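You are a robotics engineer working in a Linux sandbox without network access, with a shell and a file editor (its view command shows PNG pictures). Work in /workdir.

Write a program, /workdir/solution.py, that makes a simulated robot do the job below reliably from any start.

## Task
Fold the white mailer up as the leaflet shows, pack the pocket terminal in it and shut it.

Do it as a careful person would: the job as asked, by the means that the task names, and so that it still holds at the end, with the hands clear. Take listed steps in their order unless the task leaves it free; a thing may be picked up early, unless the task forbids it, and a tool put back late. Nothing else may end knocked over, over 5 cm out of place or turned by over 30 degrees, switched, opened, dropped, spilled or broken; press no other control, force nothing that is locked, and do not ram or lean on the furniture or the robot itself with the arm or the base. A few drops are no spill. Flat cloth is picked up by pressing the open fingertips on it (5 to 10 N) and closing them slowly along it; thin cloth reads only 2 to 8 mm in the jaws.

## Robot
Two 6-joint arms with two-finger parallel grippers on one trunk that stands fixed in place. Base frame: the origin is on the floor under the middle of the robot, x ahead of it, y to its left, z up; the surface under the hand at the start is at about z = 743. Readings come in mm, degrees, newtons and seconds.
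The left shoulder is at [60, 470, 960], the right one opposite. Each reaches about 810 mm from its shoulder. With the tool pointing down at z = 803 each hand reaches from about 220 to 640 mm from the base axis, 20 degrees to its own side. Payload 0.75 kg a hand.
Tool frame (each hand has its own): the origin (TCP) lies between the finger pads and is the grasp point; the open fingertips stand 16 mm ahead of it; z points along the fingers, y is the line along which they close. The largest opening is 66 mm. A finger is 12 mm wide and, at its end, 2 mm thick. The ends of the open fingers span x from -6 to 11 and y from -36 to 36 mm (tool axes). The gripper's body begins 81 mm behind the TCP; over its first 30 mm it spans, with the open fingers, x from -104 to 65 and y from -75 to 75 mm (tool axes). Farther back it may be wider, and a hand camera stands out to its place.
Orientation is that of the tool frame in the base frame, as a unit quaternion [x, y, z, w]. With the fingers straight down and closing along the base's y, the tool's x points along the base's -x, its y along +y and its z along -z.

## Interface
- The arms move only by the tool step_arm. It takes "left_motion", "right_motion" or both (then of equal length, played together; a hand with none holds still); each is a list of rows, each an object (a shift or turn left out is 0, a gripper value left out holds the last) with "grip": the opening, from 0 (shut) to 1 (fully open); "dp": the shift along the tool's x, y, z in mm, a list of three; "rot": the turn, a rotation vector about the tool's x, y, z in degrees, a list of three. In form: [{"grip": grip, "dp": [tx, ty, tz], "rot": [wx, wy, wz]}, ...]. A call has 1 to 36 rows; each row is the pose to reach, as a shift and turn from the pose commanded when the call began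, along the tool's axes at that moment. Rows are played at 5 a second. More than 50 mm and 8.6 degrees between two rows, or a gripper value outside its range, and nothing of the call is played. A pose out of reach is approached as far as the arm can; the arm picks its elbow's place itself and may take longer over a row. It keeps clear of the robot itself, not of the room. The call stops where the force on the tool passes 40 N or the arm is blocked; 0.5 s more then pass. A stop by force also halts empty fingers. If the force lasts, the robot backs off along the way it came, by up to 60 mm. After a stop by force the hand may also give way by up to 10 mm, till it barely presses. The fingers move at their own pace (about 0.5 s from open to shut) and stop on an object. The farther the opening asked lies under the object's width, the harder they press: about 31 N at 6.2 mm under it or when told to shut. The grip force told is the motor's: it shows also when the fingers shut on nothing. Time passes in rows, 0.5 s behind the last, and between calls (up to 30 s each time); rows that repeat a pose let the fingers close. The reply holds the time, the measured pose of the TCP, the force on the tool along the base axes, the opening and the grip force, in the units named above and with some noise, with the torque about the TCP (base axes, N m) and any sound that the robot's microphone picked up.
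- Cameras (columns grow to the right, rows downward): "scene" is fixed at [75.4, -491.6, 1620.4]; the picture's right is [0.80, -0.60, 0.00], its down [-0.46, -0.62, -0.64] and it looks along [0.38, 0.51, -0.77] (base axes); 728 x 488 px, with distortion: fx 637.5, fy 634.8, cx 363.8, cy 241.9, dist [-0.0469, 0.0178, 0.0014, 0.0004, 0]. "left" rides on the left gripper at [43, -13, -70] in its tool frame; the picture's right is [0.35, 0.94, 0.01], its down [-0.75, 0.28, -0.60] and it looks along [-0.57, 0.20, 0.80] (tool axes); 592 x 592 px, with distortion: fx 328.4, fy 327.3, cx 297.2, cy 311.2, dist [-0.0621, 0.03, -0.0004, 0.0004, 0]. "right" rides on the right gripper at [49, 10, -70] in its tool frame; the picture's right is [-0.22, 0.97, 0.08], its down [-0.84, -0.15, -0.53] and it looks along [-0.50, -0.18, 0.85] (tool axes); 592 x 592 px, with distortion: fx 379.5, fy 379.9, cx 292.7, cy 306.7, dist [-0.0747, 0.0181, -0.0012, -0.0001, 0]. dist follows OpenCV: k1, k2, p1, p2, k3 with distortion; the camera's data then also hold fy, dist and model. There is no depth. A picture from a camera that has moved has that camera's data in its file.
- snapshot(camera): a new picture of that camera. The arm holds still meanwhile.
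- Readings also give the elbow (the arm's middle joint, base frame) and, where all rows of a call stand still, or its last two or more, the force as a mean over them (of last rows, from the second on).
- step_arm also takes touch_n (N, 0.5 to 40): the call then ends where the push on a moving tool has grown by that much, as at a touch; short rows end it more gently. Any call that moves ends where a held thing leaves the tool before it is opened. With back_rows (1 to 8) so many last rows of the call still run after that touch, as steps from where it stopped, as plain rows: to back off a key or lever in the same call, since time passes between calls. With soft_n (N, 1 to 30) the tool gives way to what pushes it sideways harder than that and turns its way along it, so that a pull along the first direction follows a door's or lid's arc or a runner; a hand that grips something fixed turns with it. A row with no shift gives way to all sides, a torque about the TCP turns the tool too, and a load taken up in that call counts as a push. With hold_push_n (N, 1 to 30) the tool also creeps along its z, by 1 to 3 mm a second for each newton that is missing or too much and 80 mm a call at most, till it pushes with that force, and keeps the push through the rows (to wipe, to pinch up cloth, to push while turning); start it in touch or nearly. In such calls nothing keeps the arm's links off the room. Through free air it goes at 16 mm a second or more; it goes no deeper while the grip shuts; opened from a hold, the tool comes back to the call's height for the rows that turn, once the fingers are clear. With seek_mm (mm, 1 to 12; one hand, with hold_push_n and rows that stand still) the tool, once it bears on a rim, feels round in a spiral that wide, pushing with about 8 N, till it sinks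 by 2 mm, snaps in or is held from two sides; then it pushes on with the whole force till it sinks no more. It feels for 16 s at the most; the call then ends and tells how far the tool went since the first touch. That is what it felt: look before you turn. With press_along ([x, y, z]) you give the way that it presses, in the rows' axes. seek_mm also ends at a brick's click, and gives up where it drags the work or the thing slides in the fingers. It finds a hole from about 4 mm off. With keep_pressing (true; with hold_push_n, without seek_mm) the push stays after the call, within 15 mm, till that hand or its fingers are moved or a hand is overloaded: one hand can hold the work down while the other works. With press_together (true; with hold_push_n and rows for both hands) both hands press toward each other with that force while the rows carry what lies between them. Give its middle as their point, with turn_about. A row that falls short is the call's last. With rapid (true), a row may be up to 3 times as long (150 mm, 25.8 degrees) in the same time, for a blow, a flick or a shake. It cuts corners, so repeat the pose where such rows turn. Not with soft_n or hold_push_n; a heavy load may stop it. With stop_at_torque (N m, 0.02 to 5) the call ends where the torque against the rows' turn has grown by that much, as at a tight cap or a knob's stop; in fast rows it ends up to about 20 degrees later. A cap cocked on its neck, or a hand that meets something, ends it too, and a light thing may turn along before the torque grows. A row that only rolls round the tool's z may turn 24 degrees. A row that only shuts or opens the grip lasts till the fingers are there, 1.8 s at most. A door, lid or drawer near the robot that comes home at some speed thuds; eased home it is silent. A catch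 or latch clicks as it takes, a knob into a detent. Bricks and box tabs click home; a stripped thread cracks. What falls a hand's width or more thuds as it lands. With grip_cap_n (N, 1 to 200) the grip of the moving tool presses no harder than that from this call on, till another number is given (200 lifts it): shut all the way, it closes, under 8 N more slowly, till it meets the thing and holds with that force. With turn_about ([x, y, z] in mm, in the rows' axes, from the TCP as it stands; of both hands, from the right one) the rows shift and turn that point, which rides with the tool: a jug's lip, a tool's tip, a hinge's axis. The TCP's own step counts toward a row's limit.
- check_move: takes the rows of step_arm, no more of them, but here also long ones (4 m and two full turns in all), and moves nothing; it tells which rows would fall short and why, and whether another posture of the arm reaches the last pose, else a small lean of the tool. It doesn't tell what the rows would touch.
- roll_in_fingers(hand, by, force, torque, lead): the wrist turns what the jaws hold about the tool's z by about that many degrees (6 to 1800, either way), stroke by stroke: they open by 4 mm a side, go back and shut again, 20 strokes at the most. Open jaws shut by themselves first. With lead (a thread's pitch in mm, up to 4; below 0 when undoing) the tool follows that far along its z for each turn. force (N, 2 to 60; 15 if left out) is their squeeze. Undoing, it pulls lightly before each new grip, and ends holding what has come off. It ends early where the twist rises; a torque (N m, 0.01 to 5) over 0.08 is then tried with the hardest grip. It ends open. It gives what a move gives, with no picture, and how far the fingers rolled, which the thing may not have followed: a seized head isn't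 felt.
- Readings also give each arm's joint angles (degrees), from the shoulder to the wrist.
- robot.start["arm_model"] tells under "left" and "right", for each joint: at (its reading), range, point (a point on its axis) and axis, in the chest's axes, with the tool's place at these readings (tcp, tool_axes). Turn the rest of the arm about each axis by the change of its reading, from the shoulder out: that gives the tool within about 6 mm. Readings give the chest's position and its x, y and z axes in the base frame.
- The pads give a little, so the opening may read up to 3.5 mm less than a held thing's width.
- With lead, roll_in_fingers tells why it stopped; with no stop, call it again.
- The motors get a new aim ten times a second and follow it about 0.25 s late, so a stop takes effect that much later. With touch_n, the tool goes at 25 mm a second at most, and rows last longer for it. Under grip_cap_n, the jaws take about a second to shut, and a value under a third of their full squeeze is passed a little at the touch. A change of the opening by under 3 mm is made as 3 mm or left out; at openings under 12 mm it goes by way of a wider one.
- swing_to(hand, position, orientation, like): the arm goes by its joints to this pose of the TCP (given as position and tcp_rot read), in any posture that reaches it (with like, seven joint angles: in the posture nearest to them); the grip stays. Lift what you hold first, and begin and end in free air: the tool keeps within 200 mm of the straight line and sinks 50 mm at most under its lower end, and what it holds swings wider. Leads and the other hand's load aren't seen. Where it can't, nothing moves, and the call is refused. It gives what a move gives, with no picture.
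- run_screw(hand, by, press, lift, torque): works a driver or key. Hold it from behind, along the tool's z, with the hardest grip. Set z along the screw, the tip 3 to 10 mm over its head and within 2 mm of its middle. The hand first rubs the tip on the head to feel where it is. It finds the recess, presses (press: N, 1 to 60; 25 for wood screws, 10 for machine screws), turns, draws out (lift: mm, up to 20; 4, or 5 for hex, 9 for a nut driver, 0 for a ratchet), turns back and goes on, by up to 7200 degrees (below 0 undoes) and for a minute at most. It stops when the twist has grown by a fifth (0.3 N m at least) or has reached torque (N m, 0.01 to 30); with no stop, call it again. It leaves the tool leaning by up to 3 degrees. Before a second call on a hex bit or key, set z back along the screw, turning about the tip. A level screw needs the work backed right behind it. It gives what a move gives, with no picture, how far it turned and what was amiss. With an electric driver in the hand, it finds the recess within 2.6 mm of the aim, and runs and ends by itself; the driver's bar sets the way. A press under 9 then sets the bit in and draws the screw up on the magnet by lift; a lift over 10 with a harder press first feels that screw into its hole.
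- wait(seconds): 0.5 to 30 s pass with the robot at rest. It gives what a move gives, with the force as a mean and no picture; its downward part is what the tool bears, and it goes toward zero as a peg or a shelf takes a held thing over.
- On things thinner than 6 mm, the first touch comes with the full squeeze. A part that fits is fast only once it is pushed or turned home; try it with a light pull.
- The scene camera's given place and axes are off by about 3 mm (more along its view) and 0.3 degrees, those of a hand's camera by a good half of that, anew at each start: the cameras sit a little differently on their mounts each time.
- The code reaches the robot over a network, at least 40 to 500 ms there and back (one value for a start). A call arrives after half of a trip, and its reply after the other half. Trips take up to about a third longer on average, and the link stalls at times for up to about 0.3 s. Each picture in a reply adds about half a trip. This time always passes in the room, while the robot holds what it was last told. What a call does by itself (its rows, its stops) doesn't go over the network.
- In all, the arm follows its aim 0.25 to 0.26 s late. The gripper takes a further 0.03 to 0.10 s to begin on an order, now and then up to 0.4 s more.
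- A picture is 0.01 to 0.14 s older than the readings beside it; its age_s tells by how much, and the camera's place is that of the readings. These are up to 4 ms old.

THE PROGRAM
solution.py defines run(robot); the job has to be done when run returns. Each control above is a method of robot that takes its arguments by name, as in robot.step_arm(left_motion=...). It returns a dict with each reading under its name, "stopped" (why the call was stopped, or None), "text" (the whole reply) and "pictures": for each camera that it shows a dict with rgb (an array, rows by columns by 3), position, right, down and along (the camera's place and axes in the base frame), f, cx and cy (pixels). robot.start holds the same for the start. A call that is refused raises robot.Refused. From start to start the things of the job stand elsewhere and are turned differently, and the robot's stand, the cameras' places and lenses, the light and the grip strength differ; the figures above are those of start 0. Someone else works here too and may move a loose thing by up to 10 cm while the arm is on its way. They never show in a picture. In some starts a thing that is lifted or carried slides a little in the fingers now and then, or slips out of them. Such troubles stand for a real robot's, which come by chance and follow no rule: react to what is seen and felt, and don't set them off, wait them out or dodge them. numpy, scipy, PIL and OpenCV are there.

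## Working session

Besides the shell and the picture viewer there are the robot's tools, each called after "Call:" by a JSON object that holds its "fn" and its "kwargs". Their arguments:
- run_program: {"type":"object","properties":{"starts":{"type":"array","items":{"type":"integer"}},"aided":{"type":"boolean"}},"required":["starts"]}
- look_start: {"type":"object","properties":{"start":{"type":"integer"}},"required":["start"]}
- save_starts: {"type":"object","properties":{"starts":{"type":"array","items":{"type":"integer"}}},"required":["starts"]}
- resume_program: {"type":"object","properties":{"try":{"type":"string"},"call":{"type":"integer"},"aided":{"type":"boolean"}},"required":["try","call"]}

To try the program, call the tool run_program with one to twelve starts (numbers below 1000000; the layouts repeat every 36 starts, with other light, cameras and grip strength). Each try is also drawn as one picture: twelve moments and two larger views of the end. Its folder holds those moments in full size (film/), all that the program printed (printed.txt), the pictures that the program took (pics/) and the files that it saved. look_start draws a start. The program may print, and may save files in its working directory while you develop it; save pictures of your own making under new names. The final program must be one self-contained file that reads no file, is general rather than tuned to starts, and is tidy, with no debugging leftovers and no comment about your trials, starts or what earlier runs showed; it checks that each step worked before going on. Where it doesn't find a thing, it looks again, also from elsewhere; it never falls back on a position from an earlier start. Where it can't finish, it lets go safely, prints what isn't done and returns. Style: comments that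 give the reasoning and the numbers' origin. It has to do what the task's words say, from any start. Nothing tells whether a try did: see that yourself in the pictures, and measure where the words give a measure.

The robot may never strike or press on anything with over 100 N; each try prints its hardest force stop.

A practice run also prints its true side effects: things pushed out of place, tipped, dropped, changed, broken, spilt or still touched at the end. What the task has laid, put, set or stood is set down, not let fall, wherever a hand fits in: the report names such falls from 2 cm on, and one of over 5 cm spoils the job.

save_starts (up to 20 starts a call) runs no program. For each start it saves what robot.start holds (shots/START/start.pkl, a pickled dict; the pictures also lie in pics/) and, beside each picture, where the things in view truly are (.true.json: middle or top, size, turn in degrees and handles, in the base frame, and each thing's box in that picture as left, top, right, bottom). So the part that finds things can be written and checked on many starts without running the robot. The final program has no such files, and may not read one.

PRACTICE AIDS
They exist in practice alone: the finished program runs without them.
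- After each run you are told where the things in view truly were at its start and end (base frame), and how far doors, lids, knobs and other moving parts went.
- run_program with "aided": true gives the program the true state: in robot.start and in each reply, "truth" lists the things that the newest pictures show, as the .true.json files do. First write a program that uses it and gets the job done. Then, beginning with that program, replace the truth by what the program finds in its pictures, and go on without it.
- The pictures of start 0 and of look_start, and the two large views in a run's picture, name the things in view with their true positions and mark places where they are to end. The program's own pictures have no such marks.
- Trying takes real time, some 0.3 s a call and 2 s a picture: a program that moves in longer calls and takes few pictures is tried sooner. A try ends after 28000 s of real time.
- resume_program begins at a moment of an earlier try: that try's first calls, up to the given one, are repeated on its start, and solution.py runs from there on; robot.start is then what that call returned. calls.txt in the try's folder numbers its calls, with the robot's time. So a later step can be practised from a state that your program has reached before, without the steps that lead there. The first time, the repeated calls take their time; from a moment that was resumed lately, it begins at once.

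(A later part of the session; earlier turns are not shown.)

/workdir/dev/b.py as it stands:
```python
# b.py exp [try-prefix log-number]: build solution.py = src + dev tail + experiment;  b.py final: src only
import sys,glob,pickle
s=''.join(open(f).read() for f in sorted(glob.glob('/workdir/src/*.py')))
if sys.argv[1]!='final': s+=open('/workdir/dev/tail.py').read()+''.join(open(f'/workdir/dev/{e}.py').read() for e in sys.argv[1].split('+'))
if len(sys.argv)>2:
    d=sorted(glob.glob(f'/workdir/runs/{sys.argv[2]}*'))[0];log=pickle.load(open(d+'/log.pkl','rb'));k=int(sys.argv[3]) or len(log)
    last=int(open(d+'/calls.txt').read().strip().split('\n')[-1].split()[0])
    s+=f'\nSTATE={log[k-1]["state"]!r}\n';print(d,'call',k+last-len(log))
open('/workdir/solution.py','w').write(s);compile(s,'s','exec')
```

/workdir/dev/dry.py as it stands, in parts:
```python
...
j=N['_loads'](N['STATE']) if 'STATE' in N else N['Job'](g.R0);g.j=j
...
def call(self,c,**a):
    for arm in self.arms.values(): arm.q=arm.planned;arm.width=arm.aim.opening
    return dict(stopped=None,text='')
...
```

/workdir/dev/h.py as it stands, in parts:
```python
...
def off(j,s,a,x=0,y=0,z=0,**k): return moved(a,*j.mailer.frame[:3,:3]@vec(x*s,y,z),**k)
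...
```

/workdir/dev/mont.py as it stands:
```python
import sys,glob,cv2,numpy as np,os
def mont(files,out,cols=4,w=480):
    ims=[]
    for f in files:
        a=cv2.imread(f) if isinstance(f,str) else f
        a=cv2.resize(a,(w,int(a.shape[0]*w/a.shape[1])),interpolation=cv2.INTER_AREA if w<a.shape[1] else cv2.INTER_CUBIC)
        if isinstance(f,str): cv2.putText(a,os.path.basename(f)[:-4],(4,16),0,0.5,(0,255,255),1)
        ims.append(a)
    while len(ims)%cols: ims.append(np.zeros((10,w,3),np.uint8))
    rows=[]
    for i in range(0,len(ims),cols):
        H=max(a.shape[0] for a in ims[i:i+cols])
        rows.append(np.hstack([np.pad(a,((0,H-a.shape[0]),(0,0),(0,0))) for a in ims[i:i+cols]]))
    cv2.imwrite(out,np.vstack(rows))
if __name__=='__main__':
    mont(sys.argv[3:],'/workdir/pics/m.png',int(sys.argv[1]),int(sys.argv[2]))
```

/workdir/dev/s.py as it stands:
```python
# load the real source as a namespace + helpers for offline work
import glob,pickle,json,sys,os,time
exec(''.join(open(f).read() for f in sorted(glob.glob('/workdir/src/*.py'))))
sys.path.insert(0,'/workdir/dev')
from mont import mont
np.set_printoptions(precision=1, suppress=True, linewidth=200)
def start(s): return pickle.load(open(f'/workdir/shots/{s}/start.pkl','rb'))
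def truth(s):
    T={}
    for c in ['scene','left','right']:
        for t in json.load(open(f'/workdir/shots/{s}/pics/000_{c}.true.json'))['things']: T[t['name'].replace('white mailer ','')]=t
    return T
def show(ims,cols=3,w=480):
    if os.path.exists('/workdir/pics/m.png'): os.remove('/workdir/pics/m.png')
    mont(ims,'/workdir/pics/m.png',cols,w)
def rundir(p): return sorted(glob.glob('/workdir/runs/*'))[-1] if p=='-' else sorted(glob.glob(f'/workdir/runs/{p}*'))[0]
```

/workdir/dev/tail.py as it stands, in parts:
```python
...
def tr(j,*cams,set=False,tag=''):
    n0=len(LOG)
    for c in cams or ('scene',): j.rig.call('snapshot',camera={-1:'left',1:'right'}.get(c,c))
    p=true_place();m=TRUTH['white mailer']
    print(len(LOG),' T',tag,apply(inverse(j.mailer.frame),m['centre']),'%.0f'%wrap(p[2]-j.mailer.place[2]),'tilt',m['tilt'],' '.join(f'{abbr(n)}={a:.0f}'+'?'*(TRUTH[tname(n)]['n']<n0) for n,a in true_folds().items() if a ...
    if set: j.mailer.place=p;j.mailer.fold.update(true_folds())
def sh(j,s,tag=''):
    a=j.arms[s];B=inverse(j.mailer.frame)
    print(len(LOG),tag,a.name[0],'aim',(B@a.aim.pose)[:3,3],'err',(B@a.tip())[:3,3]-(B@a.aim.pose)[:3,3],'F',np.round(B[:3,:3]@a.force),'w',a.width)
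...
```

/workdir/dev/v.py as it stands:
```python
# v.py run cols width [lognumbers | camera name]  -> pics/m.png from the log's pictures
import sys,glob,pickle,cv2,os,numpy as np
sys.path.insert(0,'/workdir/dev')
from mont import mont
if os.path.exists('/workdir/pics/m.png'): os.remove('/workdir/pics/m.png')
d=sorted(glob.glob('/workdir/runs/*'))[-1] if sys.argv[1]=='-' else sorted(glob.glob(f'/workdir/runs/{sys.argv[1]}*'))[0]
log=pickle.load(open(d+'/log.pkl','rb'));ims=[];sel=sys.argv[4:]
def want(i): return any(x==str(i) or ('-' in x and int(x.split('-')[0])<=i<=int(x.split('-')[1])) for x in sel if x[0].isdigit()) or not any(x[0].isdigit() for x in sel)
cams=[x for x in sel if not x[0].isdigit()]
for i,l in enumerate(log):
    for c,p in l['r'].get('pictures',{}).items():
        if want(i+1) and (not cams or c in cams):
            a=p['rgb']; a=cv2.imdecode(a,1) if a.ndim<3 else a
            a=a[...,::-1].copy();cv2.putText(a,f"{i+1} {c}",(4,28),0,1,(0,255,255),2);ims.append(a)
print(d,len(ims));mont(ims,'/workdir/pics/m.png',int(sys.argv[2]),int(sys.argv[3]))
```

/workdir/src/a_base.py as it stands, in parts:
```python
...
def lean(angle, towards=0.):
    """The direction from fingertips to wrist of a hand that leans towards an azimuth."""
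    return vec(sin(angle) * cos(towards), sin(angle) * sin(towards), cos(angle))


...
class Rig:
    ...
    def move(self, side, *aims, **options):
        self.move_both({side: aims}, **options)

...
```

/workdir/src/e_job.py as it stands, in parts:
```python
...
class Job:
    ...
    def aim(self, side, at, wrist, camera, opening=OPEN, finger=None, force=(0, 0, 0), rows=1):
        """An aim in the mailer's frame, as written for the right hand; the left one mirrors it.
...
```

Call:
{"fn": "resume_program", "kwargs": {"try": "043_start0", "call": 273, "aided": true}}

```text
start 0: the program ran to its end; ended at 541 s after 24 calls; force stops 1, the hardest at 40 N; side effects: pack box front is still touched; pack box lid is still touched; picture: runs/044_start0/film.png
truly, at the start (base frame, mm): white mailer middle [321.0, -31.0, 744.0], turned -92.0 degrees; pocket terminal middle [590.0, -297.0, 756.0], turned 93.0 degrees; white mailer inside top [325.0, -31.0, 745.0], turned -92.0 degrees; white mailer right inner wall middle [316.0, -209.0, 744.0], turned to 0.0 degrees (shut 90.0, open 0.0); white mailer right wall top middle [317.0, -181.0, 744.0], turned to 0.0 degrees (shut 90.0, open 0.0); white mailer left outer wall middle [325.0, 91.0, 744.0], turned to 0.0 degrees (shut 90.0, open 0.0); white mailer left back ear middle [405.0, 85.0, 744.0], turned to 0.0 degrees (shut 90.0, open 0.0); white mailer right outer wall middle [318.0, -153.0, 744.0], turned to 0.0 degrees (shut 90.0, open 0.0); white mailer left wall top middle [326.0, 120.0, 744.0], turned to 0.0 degrees (shut 90.0, open 0.0); white mailer back wall middle [404.0, -33.0, 744.0], turned to -0.0 degrees (shut 90.0, open 0.0); white mailer right back ear middle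 [399.0, -151.0, 744.0], turned to 0.0 degrees (shut 90.0, open 0.0); white mailer left inner wall middle [327.0, 147.0, 744.0], turned to 0.0 degrees (shut 90.0, open 0.0); white mailer left front ear middle [244.0, 89.0, 744.0], turned to -0.0 degrees (shut 90.0, open 0.0); white mailer front wall middle [240.0, -28.0, 744.0], turned to 0.0 degrees (shut 90.0, open 0.0); white mailer left lid wing middle [490.0, 71.0, 744.0], turned to 0.0 degrees (shut 90.0, open 0.0); white mailer right front ear middle [238.0, -146.0, 744.0], turned to -0.0 degrees (shut 90.0, open 0.0)
truly, at the end (base frame, mm): white mailer middle [367.0, 32.0, 744.0], turned -90.0 degrees; pocket terminal middle [365.0, 31.0, 758.0], turned -178.0 degrees; white mailer inside top [371.0, 32.0, 745.0], turned -90.0 degrees; white mailer lid middle [367.0, 32.0, 793.0], turned to 90.8 degrees (shut 90.0, open 0.0); white mailer tuck flap middle [313.0, 32.0, 768.0], turned to 88.8 degrees (shut 90.0, open 0.0); white mailer front wall middle [311.0, 32.0, 769.0], turned to 89.0 degrees (shut 90.0, open 0.0); white mailer back wall middle [423.0, 31.0, 770.0], turned to 91.4 degrees (shut 90.0, open 0.0); white mailer left lid wing middle [366.0, 118.0, 774.0], turned to 92.6 degrees (shut 90.0, open 0.0); white mailer left wall top middle [368.0, 125.0, 796.0], turned to 87.1 degrees (shut 90.0, open 0.0); white mailer left inner wall middle [368.0, 123.0, 770.0], turned to 93.2 degrees (shut 90.0, open 0.0); white mailer right lid wing middle [365.0, -51.0, 775.0], turned to 103.0 degrees (shut 90.0, open 0.0); white mailer left outer wall middle [368.0, 128.0, 770.0], turned to 89.5 degrees (shut 90.0, open 0.0); white mailer right wall top middle [367.0, -62.0, 796.0], turned to 88.4 degrees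 (shut 90.0, open 0.0); white mailer right inner wall middle [367.0, -60.0, 770.0], turned to 91.7 degrees (shut 90.0, open 0.0); white mailer right front ear middle [335.0, -62.0, 768.0], turned to 89.5 degrees (shut 90.0, open 0.0); white mailer right outer wall middle [367.0, -64.0, 770.0], turned to 89.5 degrees (shut 90.0, open 0.0)
truly, parts that move: white mailer right inner wall turns from 90 (shut) to 0 (open) degrees: 0 at the start, 0 to 91.8 on the way, 91.7 at the end; white mailer right wall top turns from 90 (shut) to 0 (open) degrees: 0 at the start, 0 to 88.5 on the way, 88.4 at the end; white mailer left outer wall turns from 90 (shut) to 0 (open) degrees: 0 at the start, 0 to 89.5 on the way, 89.5 at the end; white mailer left back ear turns from 90 (shut) to 0 (open) degrees: 0 at the start, 0 to 89.5 on the way, 89.5 at the end; white mailer right outer wall turns from 90 (shut) to 0 (open) degrees: 0 at the start, 0 to 89.5 on the way, 89.5 at the end; white mailer left wall top turns from 90 (shut) to 0 (open) degrees: 0 at the start, 0 to 87.1 on the way, 87.1 at the end; white mailer back wall turns from 90 (shut) to 0 (open) degrees: -0 at the start, -0 to 91.5 on the way, 91.4 at the end; white mailer right back ear turns from 90 (shut) to 0 (open) degrees: 0 at the start, 0 to 89.5 on the way, 89.5 at the end
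2  l aim [-25.  -28.4  63.4] err [-2.2  3.3 -1.1] F [-0.  2.  2.] w 0.0
3  T  [-1.9  3.   1. ] -1 tilt 0 FW=90 BW=92 L=86 TF=56 LOW=90 LWT=87 LIW=93 LLW=93 LFE=90 ROW=90? RWT=88 RIW=92 RLW=103 RFE=90 RBE=90?
6  T  [-1.9  3.   1. ] -1 tilt 0 FW=90? BW=91 L=46 TF=56 LOW=90 LWT=87 LIW=93 LLW=93 LFE=90 ROW=90 RWT=88 RIW=92 RLW=103 RFE=90 RBE=90
12  r aim [  5. -26.  95.] err [ 0.8 -3.7 -3.3] F [ 0. -2.  2.] w 47.2
14  T  [0. 0. 1.] 0 tilt 0 FW=90 BW=91 L=59 TF=83 LOW=90 LWT=87 LIW=93 LLW=93 LFE=90? ROW=90 RWT=88 RIW=92 RLW=103 RFE=90 RBE=90?
15  r aim [  5.  -19.5  76. ] err [0.8 1.2 0.4] F [ 3. -5.  3.] w 55.6
17  T  [0. 0. 1.] 0 tilt 0 FW=90 BW=90 L=66 TF=111 LOW=90 LWT=87 LIW=93 LLW=93 LFE=90? ROW=90 RWT=88 RIW=92 RLW=103 RFE=90 RBE=90?
18  r aim [  5. -22.  63.] err [1.1 2.5 0.7] F [ 0. -1.  6.] w 66.1
20  T  [0. 0. 1.] 0 tilt 0 FW=90 BW=90 L=78 TF=98 LOW=90 LWT=87 LIW=93 LLW=93 LFE=90? ROW=90 RWT=88 RIW=92 RLW=103 RFE=90 RBE=90?
21  r aim [  5. -26.  55.] err [1.3 3.6 1.1] F [-2.  2. 18.] w 66.1
23  T  [0. 0. 1.] 0 tilt 0 FW=89 BW=92 L=87 TF=93 LOW=90 LWT=87 LIW=93 LLW=93 LFE=90? ROW=90 RWT=88 RIW=92 RLW=103 RFE=90 RBE=90?
 930, in shut
    j.move(s,g(-59,55,66,rows=3),g(-59,70,66,rows=4),off(j,s,g(-59,170,66),150));j.move(-s,B[2],B[0]);tr(j,'scene',s,-s);j.rig.call('wait',seconds=30);tr(j,'scene')
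    ~~~~~~^^^^^^^^^^^^^^^^^^^^^^^^^^^^^^^^^^^^^^^^^^^^^^^^^^^^^^^^^^^^^^^^^^^^^^
  File "solution.py", line 294, in move
    self.move_both({side: aims}, **options)
    ~~~~~~~~~~~~~~^^^^^^^^^^^^^^^^^^^^^^^^^
  File "solution.py", line 335, in move_both
    self.heed_stop(self.call('step_arm', **motions, **options), rows)
    ~~~~~~~~~~~~~~^^^^^^^^^^^^^^^^^^^^^^^^^^^^^^^^^^^^^^^^^^^^^^^^^^^
  File "solution.py", line 342, in heed_stop
    raise Setback(f'the arm was stopped: {reply["stopped"] or "out of reach"}')
<run_path>.Setback: the arm was stopped: stopped in row 1 (right hand): the force on the tool passed its limit at 40 N (the readings are from after the stop); the commanded pose is now the measured one
```

```bash
cd /workdir && python dev/v.py 044 2 520 20-23 right; cat > dev/t.py <<'E'
from s import *
log=pickle.load(open(rundir('044')+'/log.pkl','rb'))
for i in(17,20,23): print([l for l in log[i]['r']['text'].split('\n') if l.startswith(('right_pos','right_con','right_w','right_tcp','heard'))])
E
cd dev; python t.py; ls ../runs/044*/film
```

```text
/workdir/runs/044_start0 2
['right_position: [345.6, 24.8, 823.9]', 'right_tcp_rot: [0.668, 0.731, 0.108, -0.084]', 'right_contact_force: [-1.1, -0.4, 5.8]', 'right_width: 66.1']
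['right_position: [342.6, 24.7, 816.3]', 'right_tcp_rot: [0.665, 0.734, 0.11, -0.081]', 'right_contact_force: [2.4, 1.6, 18.3]', 'right_width: 66.1']
['right_position: [341.4, 24.5, 813.0]', 'right_tcp_rot: [0.666, 0.734, 0.107, -0.081]', 'right_contact_force: [-0.8, -0.4, 3.6]', 'right_width: 65.8']
00_471s.png
01_497s.png
02_497s.png
03_518s.png
04_521s.png
05_534s.png
06_534s.png
07_536s.png
08_538s.png
09_540s.png
10_540s.png
11_541s.png
```

View /workdir/pics/m.png

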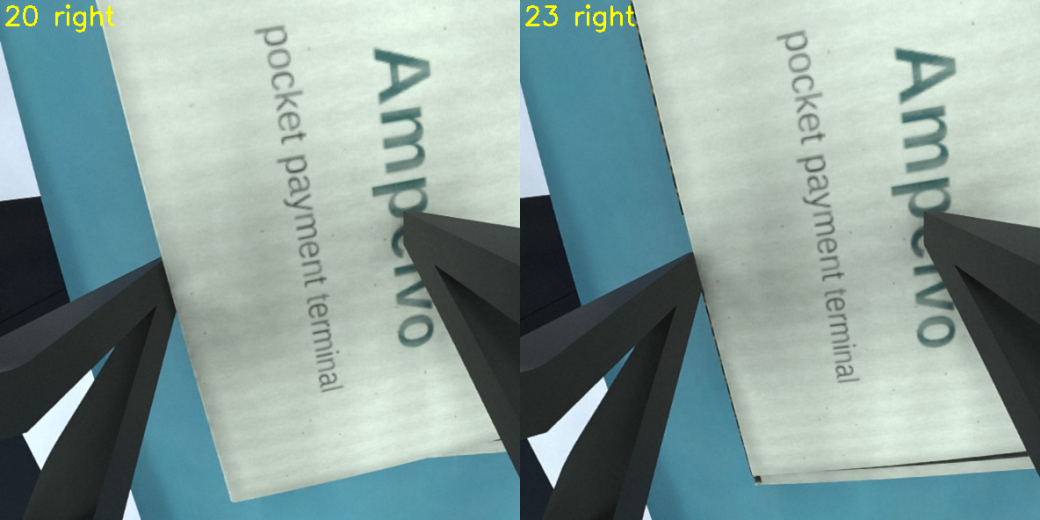

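```bash
cd /workdir && cat > dev/x.py <<'E'
def main(j):
    s=1
    b=lambda y,F=0,rows=2:j.aim(-s,(35,y,44),lean(52,36),(0,0,1),0,rows=rows,force=(0,-F,0))
    g=lambda y,z,op,Fy=0,Fz=0,rows=2:j.aim(s,(5,y,z+1),lean(15),(-1,0,0),op,finger=(0,-1,0),rows=rows,force=(0,Fy,-Fz))
    j.move(s,g(-66,60,66,0,4),g(-68,54,66,0,6,3));sh(j,s);tr(j,'scene',s)
    j.move(s,g(-68,56,66,rows=3),g(-70,80,66,rows=4));tr(j,'scene',s)
    j.move(s,g(-100,80,66),g(-100,55,66,rows=4),g(-100,54,66,0,12,3));sh(j,s);tr(j,s)
    j.move(s,g(-100,55,66,rows=3),g(-100,70,66,rows=4),off(j,s,g(-59,170,66),150));j.move(-s,b(75),off(j,-s,b(80),170,0,100));tr(j,'scene',s,-s)
    for k in range(3): j.rig.call('wait',seconds=30);tr(j,'scene')
E
python dev/b.py h+x 044 20; python dev/dry.py
```

```text
/workdir/runs/044_start0 call 293
dry ok {}
```

Call:
{"fn": "resume_program", "kwargs": {"try": "044_start0", "call": 293, "aided": true}}

```text
start 0: the program ran to its end; ended at 644 s after 19 calls; force stops 0; side effects: none; picture: runs/045_start0/film.png
truly, at the start (base frame, mm): white mailer middle [321.0, -31.0, 744.0], turned -92.0 degrees; pocket terminal middle [590.0, -297.0, 756.0], turned 93.0 degrees; white mailer inside top [325.0, -31.0, 745.0], turned -92.0 degrees; white mailer right inner wall middle [316.0, -209.0, 744.0], turned to 0.0 degrees (shut 90.0, open 0.0); white mailer right wall top middle [317.0, -181.0, 744.0], turned to 0.0 degrees (shut 90.0, open 0.0); white mailer left outer wall middle [325.0, 91.0, 744.0], turned to 0.0 degrees (shut 90.0, open 0.0); white mailer left back ear middle [405.0, 85.0, 744.0], turned to 0.0 degrees (shut 90.0, open 0.0); white mailer right outer wall middle [318.0, -153.0, 744.0], turned to 0.0 degrees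 (shut 90.0, open 0.0); white mailer left wall top middle [326.0, 120.0, 744.0], turned to 0.0 degrees (shut 90.0, open 0.0); white mailer back wall middle [404.0, -33.0, 744.0], turned to -0.0 degrees (shut 90.0, open 0.0); white mailer right back ear middle [399.0, -151.0, 744.0], turned to 0.0 degrees (shut 90.0, open 0.0); white mailer left inner wall middle [327.0, 147.0, 744.0], turned to 0.0 degrees (shut 90.0, open 0.0); white mailer left front ear middle [244.0, 89.0, 744.0], turned to -0.0 degrees (shut 90.0, open 0.0); white mailer front wall middle [240.0, -28.0, 744.0], turned to 0.0 degrees (shut 90.0, open 0.0); white mailer left lid wing middle [490.0, 71.0, 744.0], turned to 0.0 degrees (shut 90.0, open 0.0); white mailer right front ear middle [238.0, -146.0, 744.0], turned to -0.0 degrees (shut 90.0, open 0.0)
truly, at the end (base frame, mm): white mailer middle [367.0, 32.0, 744.0], turned -90.0 degrees; white mailer right wall top middle [367.0, -62.0, 796.0], turned to 88.4 degrees (shut 90.0, open 0.0); white mailer right outer wall middle [367.0, -64.0, 770.0], turned to 89.5 degrees (shut 90.0, open 0.0); white mailer right lid wing middle [365.0, -51.0, 775.0], turned to 103.0 degrees (shut 90.0, open 0.0); white mailer right inner wall middle [367.0, -59.0, 770.0], turned to 91.7 degrees (shut 90.0, open 0.0); white mailer left wall top middle [368.0, 126.0, 796.0], turned to 87.1 degrees (shut 90.0, open 0.0); white mailer left outer wall middle [368.0, 128.0, 770.0], turned to 89.5 degrees (shut 90.0, open 0.0); white mailer left inner wall middle [368.0, 123.0, 770.0], turned to 93.2 degrees (shut 90.0, open 0.0); white mailer left lid wing middle [367.0, 119.0, 774.0], turned to 92.6 degrees (shut 90.0, open 0.0); white mailer lid middle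 [367.0, 32.0, 793.0], turned to 90.8 degrees (shut 90.0, open 0.0); white mailer front wall middle [311.0, 32.0, 769.0], turned to 89.0 degrees (shut 90.0, open 0.0); white mailer tuck flap middle [313.0, 32.0, 768.0], turned to 88.7 degrees (shut 90.0, open 0.0); white mailer back wall middle [423.0, 32.0, 770.0], turned to 91.4 degrees (shut 90.0, open 0.0); mailer leaflet middle [775.0, 39.0, 875.0], turned -90.0 degrees
truly, parts that move: white mailer right inner wall turns from 90 (shut) to 0 (open) degrees: 0 at the start, 0 to 91.7 on the way, 91.7 at the end; white mailer right wall top turns from 90 (shut) to 0 (open) degrees: 0 at the start, 0 to 88.4 on the way, 88.4 at the end; white mailer left outer wall turns from 90 (shut) to 0 (open) degrees: 0 at the start, 0 to 89.5 on the way, 89.5 at the end; white mailer left back ear turns from 90 (shut) to 0 (open) degrees: 0 at the start, 0 to 0 on the way, 0 at the end; white mailer right outer wall turns from 90 (shut) to 0 (open) degrees: 0 at the start, 0 to 89.5 on the way, 89.5 at the end; white mailer left wall top turns from 90 (shut) to 0 (open) degrees: 0 at the start, 0 to 87.1 on the way, 87.1 at the end; white mailer back wall turns from 90 (shut) to 0 (open) degrees: -0 at the start, -0 to 91.5 on the way, 91.4 at the end; white mailer right back ear turns from 90 (shut) to 0 (open) degrees: 0 at the start, 0 to 0 on the way, 0 at the end
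1  r aim [  5. -35.  55.] err [ 4.5  4.3 -2.7] F [ 2.  2. 11.] w 66.1
3  T  [ 0. -1.  1.] 0 tilt 0 FW=89 BW=92 L=91 TF=89 LOW=90 LWT=87 LIW=93 LLW=93 ROW=90 RWT=88 RIW=92 RLW=103 RFE=90
6  T  [ 0. -1.  1.] 0 tilt 0 FW=89 BW=92 L=91 TF=89 LOW=90 LWT=87 LIW=93? LLW=93 ROW=90 RWT=88 RIW=92 RLW=103 RFE=90
7  r aim [  5. -67.  55.] err [ 2.5 -1.8 -3.8] F [ 2. -1. 13.] w 66.1
8  T  [ 0. -1.  1.] 0 tilt 0 FW=89 BW=92 L=91 TF=89 LOW=90 LWT=87 LIW=93? LLW=93 ROW=90 RWT=88 RIW=92 RLW=103 RFE=90
13  T  [ 0. -1.  1.] 0 tilt 0 FW=89 BW=91 L=91 TF=89 LOW=90 LWT=87 LIW=93 LLW=93 ROW=90 RWT=88 RIW=92 RLW=103 RFE=90
15  T  [ 0. -1.  1.] 0 tilt 0 FW=89 BW=91 L=91 TF=89 LOW=90 LWT=87 LIW=93 LLW=93 ROW=90 RWT=88 RIW=92 RLW=103 RFE=90?
17  T  [ 0. -1.  1.] 0 tilt 0 FW=89 BW=91 L=91 TF=89 LOW=90 LWT=87 LIW=93 LLW=93 ROW=90 RWT=88 RIW=92 RLW=103 RFE=90?
19  T  [ 0. -1.  1.] 0 tilt 0 FW=89 BW=91 L=91 TF=89 LOW=90 LWT=87 LIW=93 LLW=93 ROW=90 RWT=88 RIW=92 RLW=103 RFE=90?
```

```bash
cd /workdir && ls src dev && wc -l src/* dev/*.py
```

```text
dev:
arm.py
b.py
cal1.py
cal2.py
core.py
dry.py
e1.py
e2.py
e3.py
e4.py
e5.py
f1.py
flat.py
g.py
geo.py
h.py
keep.pkl
kin.py
lg.py
lib0.py
mk.py
mont.py
old
s.py
stiff.py
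t.py
tail.py
top.py
u.py
v.py
x.py
y.py

src:
a_base.py
b_mailer.py
c_vision.py
e_job.py
  348 src/a_base.py
  141 src/b_mailer.py
  186 src/c_vision.py
   25 src/e_job.py
   16 dev/arm.py
    9 dev/b.py
   32 dev/cal1.py
   25 dev/cal2.py
  155 dev/core.py
   28 dev/dry.py
   20 dev/e1.py
   18 dev/e2.py
   19 dev/e3.py
   25 dev/e4.py
    8 dev/e5.py
   15 dev/f1.py
   53 dev/flat.py
   87 dev/g.py
   67 dev/geo.py
  178 dev/h.py
   10 dev/kin.py
   11 dev/lg.py
   48 dev/lib0.py
    8 dev/mk.py
   16 dev/mont.py
   16 dev/s.py
   19 dev/stiff.py
    3 dev/t.py
   52 dev/tail.py
   19 dev/top.py
   20 dev/u.py
   15 dev/v.py
    9 dev/x.py
   12 dev/y.py
 1713 total
```

```bash
cd /workdir && cat src/a_base.py
```

```text
"""Fold the white mailer as its leaflet shows, pack the pocket terminal and shut the lid.

Units are mm, degrees and newtons. Most places are given in the mailer's frame: the origin is on
the table under the middle of its floor, x runs to the right along it, y towards the lid, z up.
"""
from collections import namedtuple

import cv2
import numpy as np
from scipy.ndimage import map_coordinates
from scipy.optimize import least_squares
from scipy.spatial.transform import Rotation

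LEFT, RIGHT = -1, 1  # a hand, and the sign of the mailer's x on that hand's side
FRONT, BACK = -1, 1  # a long wall, and the sign of the mailer's y there
SIDES = (LEFT, RIGHT)


class Setback(Exception):
    """A step went wrong in a way that a new look and a new attempt may mend."""


# ---------------------------------------------------------------------------------- geometry

def vec(*values):
    return np.array(values, float)


def unit(v):
    return np.asarray(v, float) / np.linalg.norm(v)


def cos(angle):
    return np.cos(np.radians(angle))


def sin(angle):
    return np.sin(np.radians(angle))


def atan2(y, x):
    return np.degrees(np.arctan2(y, x))


def acos(x):
    return np.degrees(np.arccos(np.clip(x, -1, 1)))


def wrap(angle):
    return (angle + 180) % 360 - 180


def rot(x=0., y=0., z=0.):
    """The rotation matrix of a rotation vector."""
    return cv2.Rodrigues(np.radians(vec(x, y, z)))[0]


def rotvec(matrix):
    return np.degrees(Rotation.from_matrix(matrix[:3, :3]).as_rotvec())


def pose(turn=np.eye(3), place=(0, 0, 0)):
    frame = np.eye(4)
    frame[:3, :3], frame[:3, 3] = turn, place
    return frame


def shift(*place):
    return pose(place=place)


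def planar(x, y, yaw, z=0.):
    return pose(rot(z=yaw), (x, y, z))


def nudge(six):
    """The pose of a rotation vector and a shift; difference() is its inverse."""
    return pose(rot(*six[:3]), six[3:])


def difference(a, b):
    step = inverse(a) @ b
    return np.r_[rotvec(step), step[:3, 3]]


def inverse(frame):
    return pose(frame[:3, :3].T, -frame[:3, :3].T @ frame[:3, 3])


def apply(frame, points):
    return np.asarray(points, float) @ frame[:3, :3].T + frame[:3, 3]


def lean(angle, towards=0.):
    """The direction from fingertips to wrist of a hand that leans towards an azimuth."""
    return vec(sin(angle) * cos(towards), sin(angle) * sin(towards), cos(angle))


# -------------------------------------------------------------------------------------- arms

# A place for a hand: the pose of the point midway between its fingertips (base frame), the
# opening in mm, the force that it is to exert, and the least number of rows to get there.
Aim = namedtuple('Aim', 'pose opening force rows')

OPEN = 66.
TIP = shift(3, 0, 16)  # from the TCP to the middle of the fingertips


def moved(aim, x=0., y=0., z=0., **changes):
    """The same aim without force, shifted along the base axes."""
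    return aim._replace(**{'pose': shift(x, y, z) @ aim.pose, 'force': np.zeros(3), 'rows': 1,
                           **changes})


class Arm:
    """One arm's kinematics, the errors of its readings, and the give of its joints."""

    # Link lengths, as they follow from arm_model.
    ELBOW, FOREARM, HAND = vec(59.55, 0, 300), 300., 199.75
    LOWEST, HIGHEST = vec(-175, -104, 14, -175, -105, -175), vec(175, 70, 178, 175, 126, 175)
    PARKED = vec(0, -12, 108)  # waist, shoulder and elbow that hold the hand high at its own side
    # A joint comes to rest short of its order by DEADBAND degrees, sags by SAG degrees for each
    # N m of the arm's own weight, and gives SOFTNESS degrees for each N m from outside.
    DEADBAND = vec(.3, .68, .5, .2, .2, .35)
    SAG = vec(0, .14, .14, .1, .1, 0)
    SOFTNESS = vec(.55, .19, .25, .8, .5, 1.3)
    # Likely sizes of what the readings miss: the six joints' zeros, their bending for each N m,
    # and the turn and shift of the camera on its mount.
    ERROR_SIZE = vec(1, 1, 1, 3, 3, 3, .001, .1, .1, .3, .3, .001, .2, .2, .2, 1.5, 1.5, 1.5)

    def __init__(self, side, start):
        self.name = 'left' if side == LEFT else 'right'
        self.shoulder = vec(60, -470 * side, 960)
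        self.signs = vec(side, 1, 1, side, 1, side)  # the left arm's readings are mirrored
        self.error = np.zeros(18)
        self.read(start)
        self.forget_orders()

    def read(self, reply):
        def reading(key):
            return np.array(reply[f'{self.name}_{key}'], float)
        tool = pose(Rotation.from_quat(reading('tcp_rot')).as_matrix(), reading('position'))
        self.q = self.solve(tool, np.delete(reading('joint angles'), 2) * self.signs)
        self.force = reading('contact_force')
        self.width, self.squeeze = float(reading('width')), float(reading('grasp_force'))

    def forget_orders(self, opening=OPEN):
        """At the start and after a stop, the robot takes the measured pose as the ordered one."""
        self.order, self.planned = self.tool(self.q), self.q
        self.sense, self.lag = np.zeros(6), np.zeros(6)
        self.aim = Aim(self.tip(), opening, np.zeros(3), 1)

    def chain(self, q):
        """The TCP's pose, and a point and the direction of each joint's axis."""
        waist = rot(z=q[0])
        fore = waist @ rot(y=q[1] + q[2])
        rolled = fore @ rot(z=q[3])
        hand = rolled @ rot(y=q[4]) @ rot(z=q[5])
        elbow = self.shoulder + waist @ rot(y=q[1]) @ self.ELBOW
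        wrist = elbow + fore[:, 2] * self.FOREARM
        return (pose(hand, wrist + hand[:, 2] * self.HAND),
                np.array([self.shoulder, self.shoulder, elbow, wrist, wrist, wrist]),
                np.array([waist[:, 2], waist[:, 1], waist[:, 1], fore[:, 2], rolled[:, 1],
                          hand[:, 2]]))

    def tool(self, q):
        return self.chain(q)[0]

    def solve(self, tool, near=None):
        """The joint angles for a TCP pose; of the wrist's two postures, the one nearer `near`."""
        x, y, z = tool[:3, 3] - tool[:3, 2] * self.HAND - self.shoulder
        span, upper = np.linalg.norm([x, y, z]), np.linalg.norm(self.ELBOW)
        crank = atan2(self.ELBOW[0], self.ELBOW[2])
        waist = atan2(y, x)
        lift = (atan2(np.hypot(x, y), z) - crank
                - acos((upper ** 2 + span ** 2 - self.FOREARM ** 2) / (2 * upper * span)))
        elbow = 180 + crank - acos((upper ** 2 + self.FOREARM ** 2 - span ** 2)
                                   / (2 * upper * self.FOREARM))
        m = (rot(z=waist) @ rot(y=lift + elbow)).T @ tool[:3, :3]
        q = vec(waist, lift, elbow, atan2(m[1, 2], m[0, 2]), acos(m[2, 2]),
                atan2(m[2, 1], -m[2, 0]))
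        if near is None:
            return q
        return near + min(wrap(q - near), wrap(self.flipped(q) - near), key=np.linalg.norm)

    @staticmethod
    def flipped(q):
        return wrap(q * [1, 1, 1, 1, -1, 1] + [0, 0, 0, 180, 0, 180])

    def weight(self, q):
        """The torques (N m) of the upper arm, the forearm and the hand, about 0.8 kg each."""
        tool, points, axes = self.chain(q)
        torque = np.zeros(6)
        for joints, mass, middle in ((2, .8, points[1] * .3 + points[2] * .7),
                                     (3, .75, points[2] * .4 + points[3] * .6),
                                     (6, .8, apply(tool, (0, 0, -130)))):
            arm = middle - points[:joints]
            torque[:joints] -= (axes[:joints, 0] * arm[:, 1] - axes[:joints, 1] * arm[:, 0]) * mass
        return torque * 9.81e-3

    def true_tool(self, q, error=None):
        error = self.error if error is None else error
        return self.tool(q + error[:6] + error[6:12] * self.weight(q))

    def tip(self):
        return self.true_tool(self.q) @ TIP

    def joints(self, tip, near=None):
        """What the joints have to read for the fingertips to be truly at this pose."""
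        q = self.solve(tip @ inverse(TIP), near)
        return q - self.error[:6] - self.error[6:12] * self.weight(q)

    def allows(self, q, margin=1.):
        return bool(np.all(q > self.LOWEST + margin) and np.all(q < self.HIGHEST - margin))

    def order_for(self, aim, q):
        """The pose to order so that the soft joints end at q and exert the aim's force."""
        self.sense = np.clip(self.sense + (q - self.planned) / .12, -1, 1)
        self.planned = q
        tool, points, axes = self.chain(q)
        load = np.cross(axes, (tool @ TIP)[:3, 3] - points) @ aim.force / 1000
        return self.tool(q + self.DEADBAND * self.sense - self.SAG * self.weight(q)
                         + self.SOFTNESS * load + self.lag)

    def route(self, last, q, aims):
        """Straight pieces from one aim through others, in rows of at most 40 mm and 8 degrees."""
        rows = []
        for aim in aims:
            step = difference(last.pose, aim.pose)
            count = int(np.ceil(max(aim.rows, np.linalg.norm(step[:3]) / 8,
                                    np.linalg.norm(step[3:]) / 40)))
            for share in np.arange(1, count + 1) / count:
                row = Aim(last.pose @ nudge(step * share), aim.opening,
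                          last.force + (aim.force - last.force) * share, 1)
                q = self.joints(row.pose, q)
                rows.append((row, q))
            last = aim
        return rows

    def posture(self, aims, margin=3.):
        """The joint angles at the first aim from which all the others are in reach, or None."""
        upright = self.joints(aims[0].pose)
        for q in (upright, self.joints(aims[0].pose, self.flipped(upright))):
            if all(self.allows(row, margin) for _, row in self.route(aims[0], q, aims)):
                return q
        return None


class Rig:
    """The robot's controls, in terms of aims."""

    def __init__(self, robot):
        self.robot = robot
        self.arms = {side: Arm(side, robot.start) for side in SIDES}
        self.heard = ''

    def call(self, control, **arguments):
        try:
            reply = getattr(self.robot, control)(**arguments)
        except self.robot.Refused as refusal:
            raise Setback(f'{control} was refused: {refusal}')
        if 'left_position' in reply:
            self.heard = reply['text']
            for arm in self.arms.values():
                arm.read(reply)
        return reply

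    def turn_joints(self, arm, q):
        aim = Aim(arm.true_tool(q) @ TIP, arm.aim.opening, np.zeros(3), 1)
        order = arm.order_for(aim, q)
        reply = self.call('swing_to', hand=arm.name, position=order[:3, 3].tolist(),
                          orientation=Rotation.from_matrix(order[:3, :3]).as_quat().tolist(),
                          like=np.insert(q * arm.signs, 2, 0).tolist())
        arm.order, arm.aim = order, aim
        self.heed_stop(reply, [arm])

    def park(self, side):
        arm = self.arms[side]
        if abs(arm.planned[:3] - arm.PARKED).max() > 1:
            self.turn_joints(arm, np.r_[arm.PARKED, arm.planned[3:]])

    def swing(self, side, *aims):
        """Go by the joints to the first aim, in a posture that also serves for the others."""
        arm = self.arms[side]
        q = arm.posture(aims)
        if q is None:
            raise Setback(f'a place is out of the {arm.name} arm\'s reach')
        if abs(q - arm.planned)[3:].max() > 70:  # the hand swings wide, so turn it out of the way
            self.park(side)
            self.turn_joints(arm, np.r_[arm.PARKED, q[3:]])
        self.turn_joints(arm, q)

    def move(self, side, *aims, **options):
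        self.move_both({side: aims}, **options)

    def follow(self, side, *aims):
        """Go from aim to aim against an unknown load, making up for what the joints give."""
        arm = self.arms[side]
        try:
            for aim in aims:
                self.move(side, aim)
                arm.lag = np.clip(arm.lag + .7 * (arm.planned - arm.q), -3, 3)
        finally:
            arm.lag = np.zeros(6)

    def move_both(self, aims, **options):
        """Play each named hand's aims; the hands start together."""
        routes = {arm: arm.route(arm.aim, arm.planned, aims[side])
                  for side, arm in self.arms.items() if side in aims}
        if not all(arm.allows(q) for arm, route in routes.items() for _, q in route):
            raise Setback('a place is out of reach')
        orders = {arm: [arm.order] + [arm.order_for(*row) for row in route]
                  for arm, route in routes.items()}
        # The allowances for friction and force lengthen a row, so split any that passes the
        # robot's limit of 50 mm and 8.6 degrees.
        rows = {arm: [] for arm in routes}
        for k in range(max(map(len, routes.values()))):
            pieces = {}
            for arm, route in routes.items():
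                begin, end = orders[arm][min(k, len(route))], orders[arm][min(k + 1, len(route))]
                pieces[arm] = begin, difference(begin, end), route[min(k, len(route) - 1)][0]
            count = 1 + int(max(max(np.linalg.norm(step[:3]) / 8.5, np.linalg.norm(step[3:]) / 49)
                                for _, step, _ in pieces.values()))
            for arm, (begin, step, aim) in pieces.items():
                rows[arm] += [(begin @ nudge(step * (j + 1) / count), aim) for j in range(count)]
        for first in range(0, max(map(len, rows.values())), 36):
            motions = {}
            for arm in rows:
                part = rows[arm][first:first + 36]
                steps = [(difference(arm.order, order), aim) for order, aim in part]
                motions[arm.name + '_motion'] = [
                    {'rot': step[:3].tolist(), 'dp': step[3:].tolist(),
                     'grip': float(aim.opening / OPEN)} for step, aim in steps]
                arm.order, arm.aim = part[-1]
            self.heed_stop(self.call('step_arm', **motions, **options), rows)

    @staticmethod
    def heed_stop(reply, arms):
        if reply['stopped'] or 'out of reach' in reply['text']:
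            for arm in arms:
                arm.forget_orders(arm.aim.opening)
            raise Setback(f'the arm was stopped: {reply["stopped"] or "out of reach"}')

    def picture(self, side=None):
        """A new view from a hand's camera, or from the scene's."""
        arm = self.arms.get(side)
        name = arm.name if arm else 'scene'
        return View(self.call('snapshot', camera=name)['pictures'][name], arm)
```

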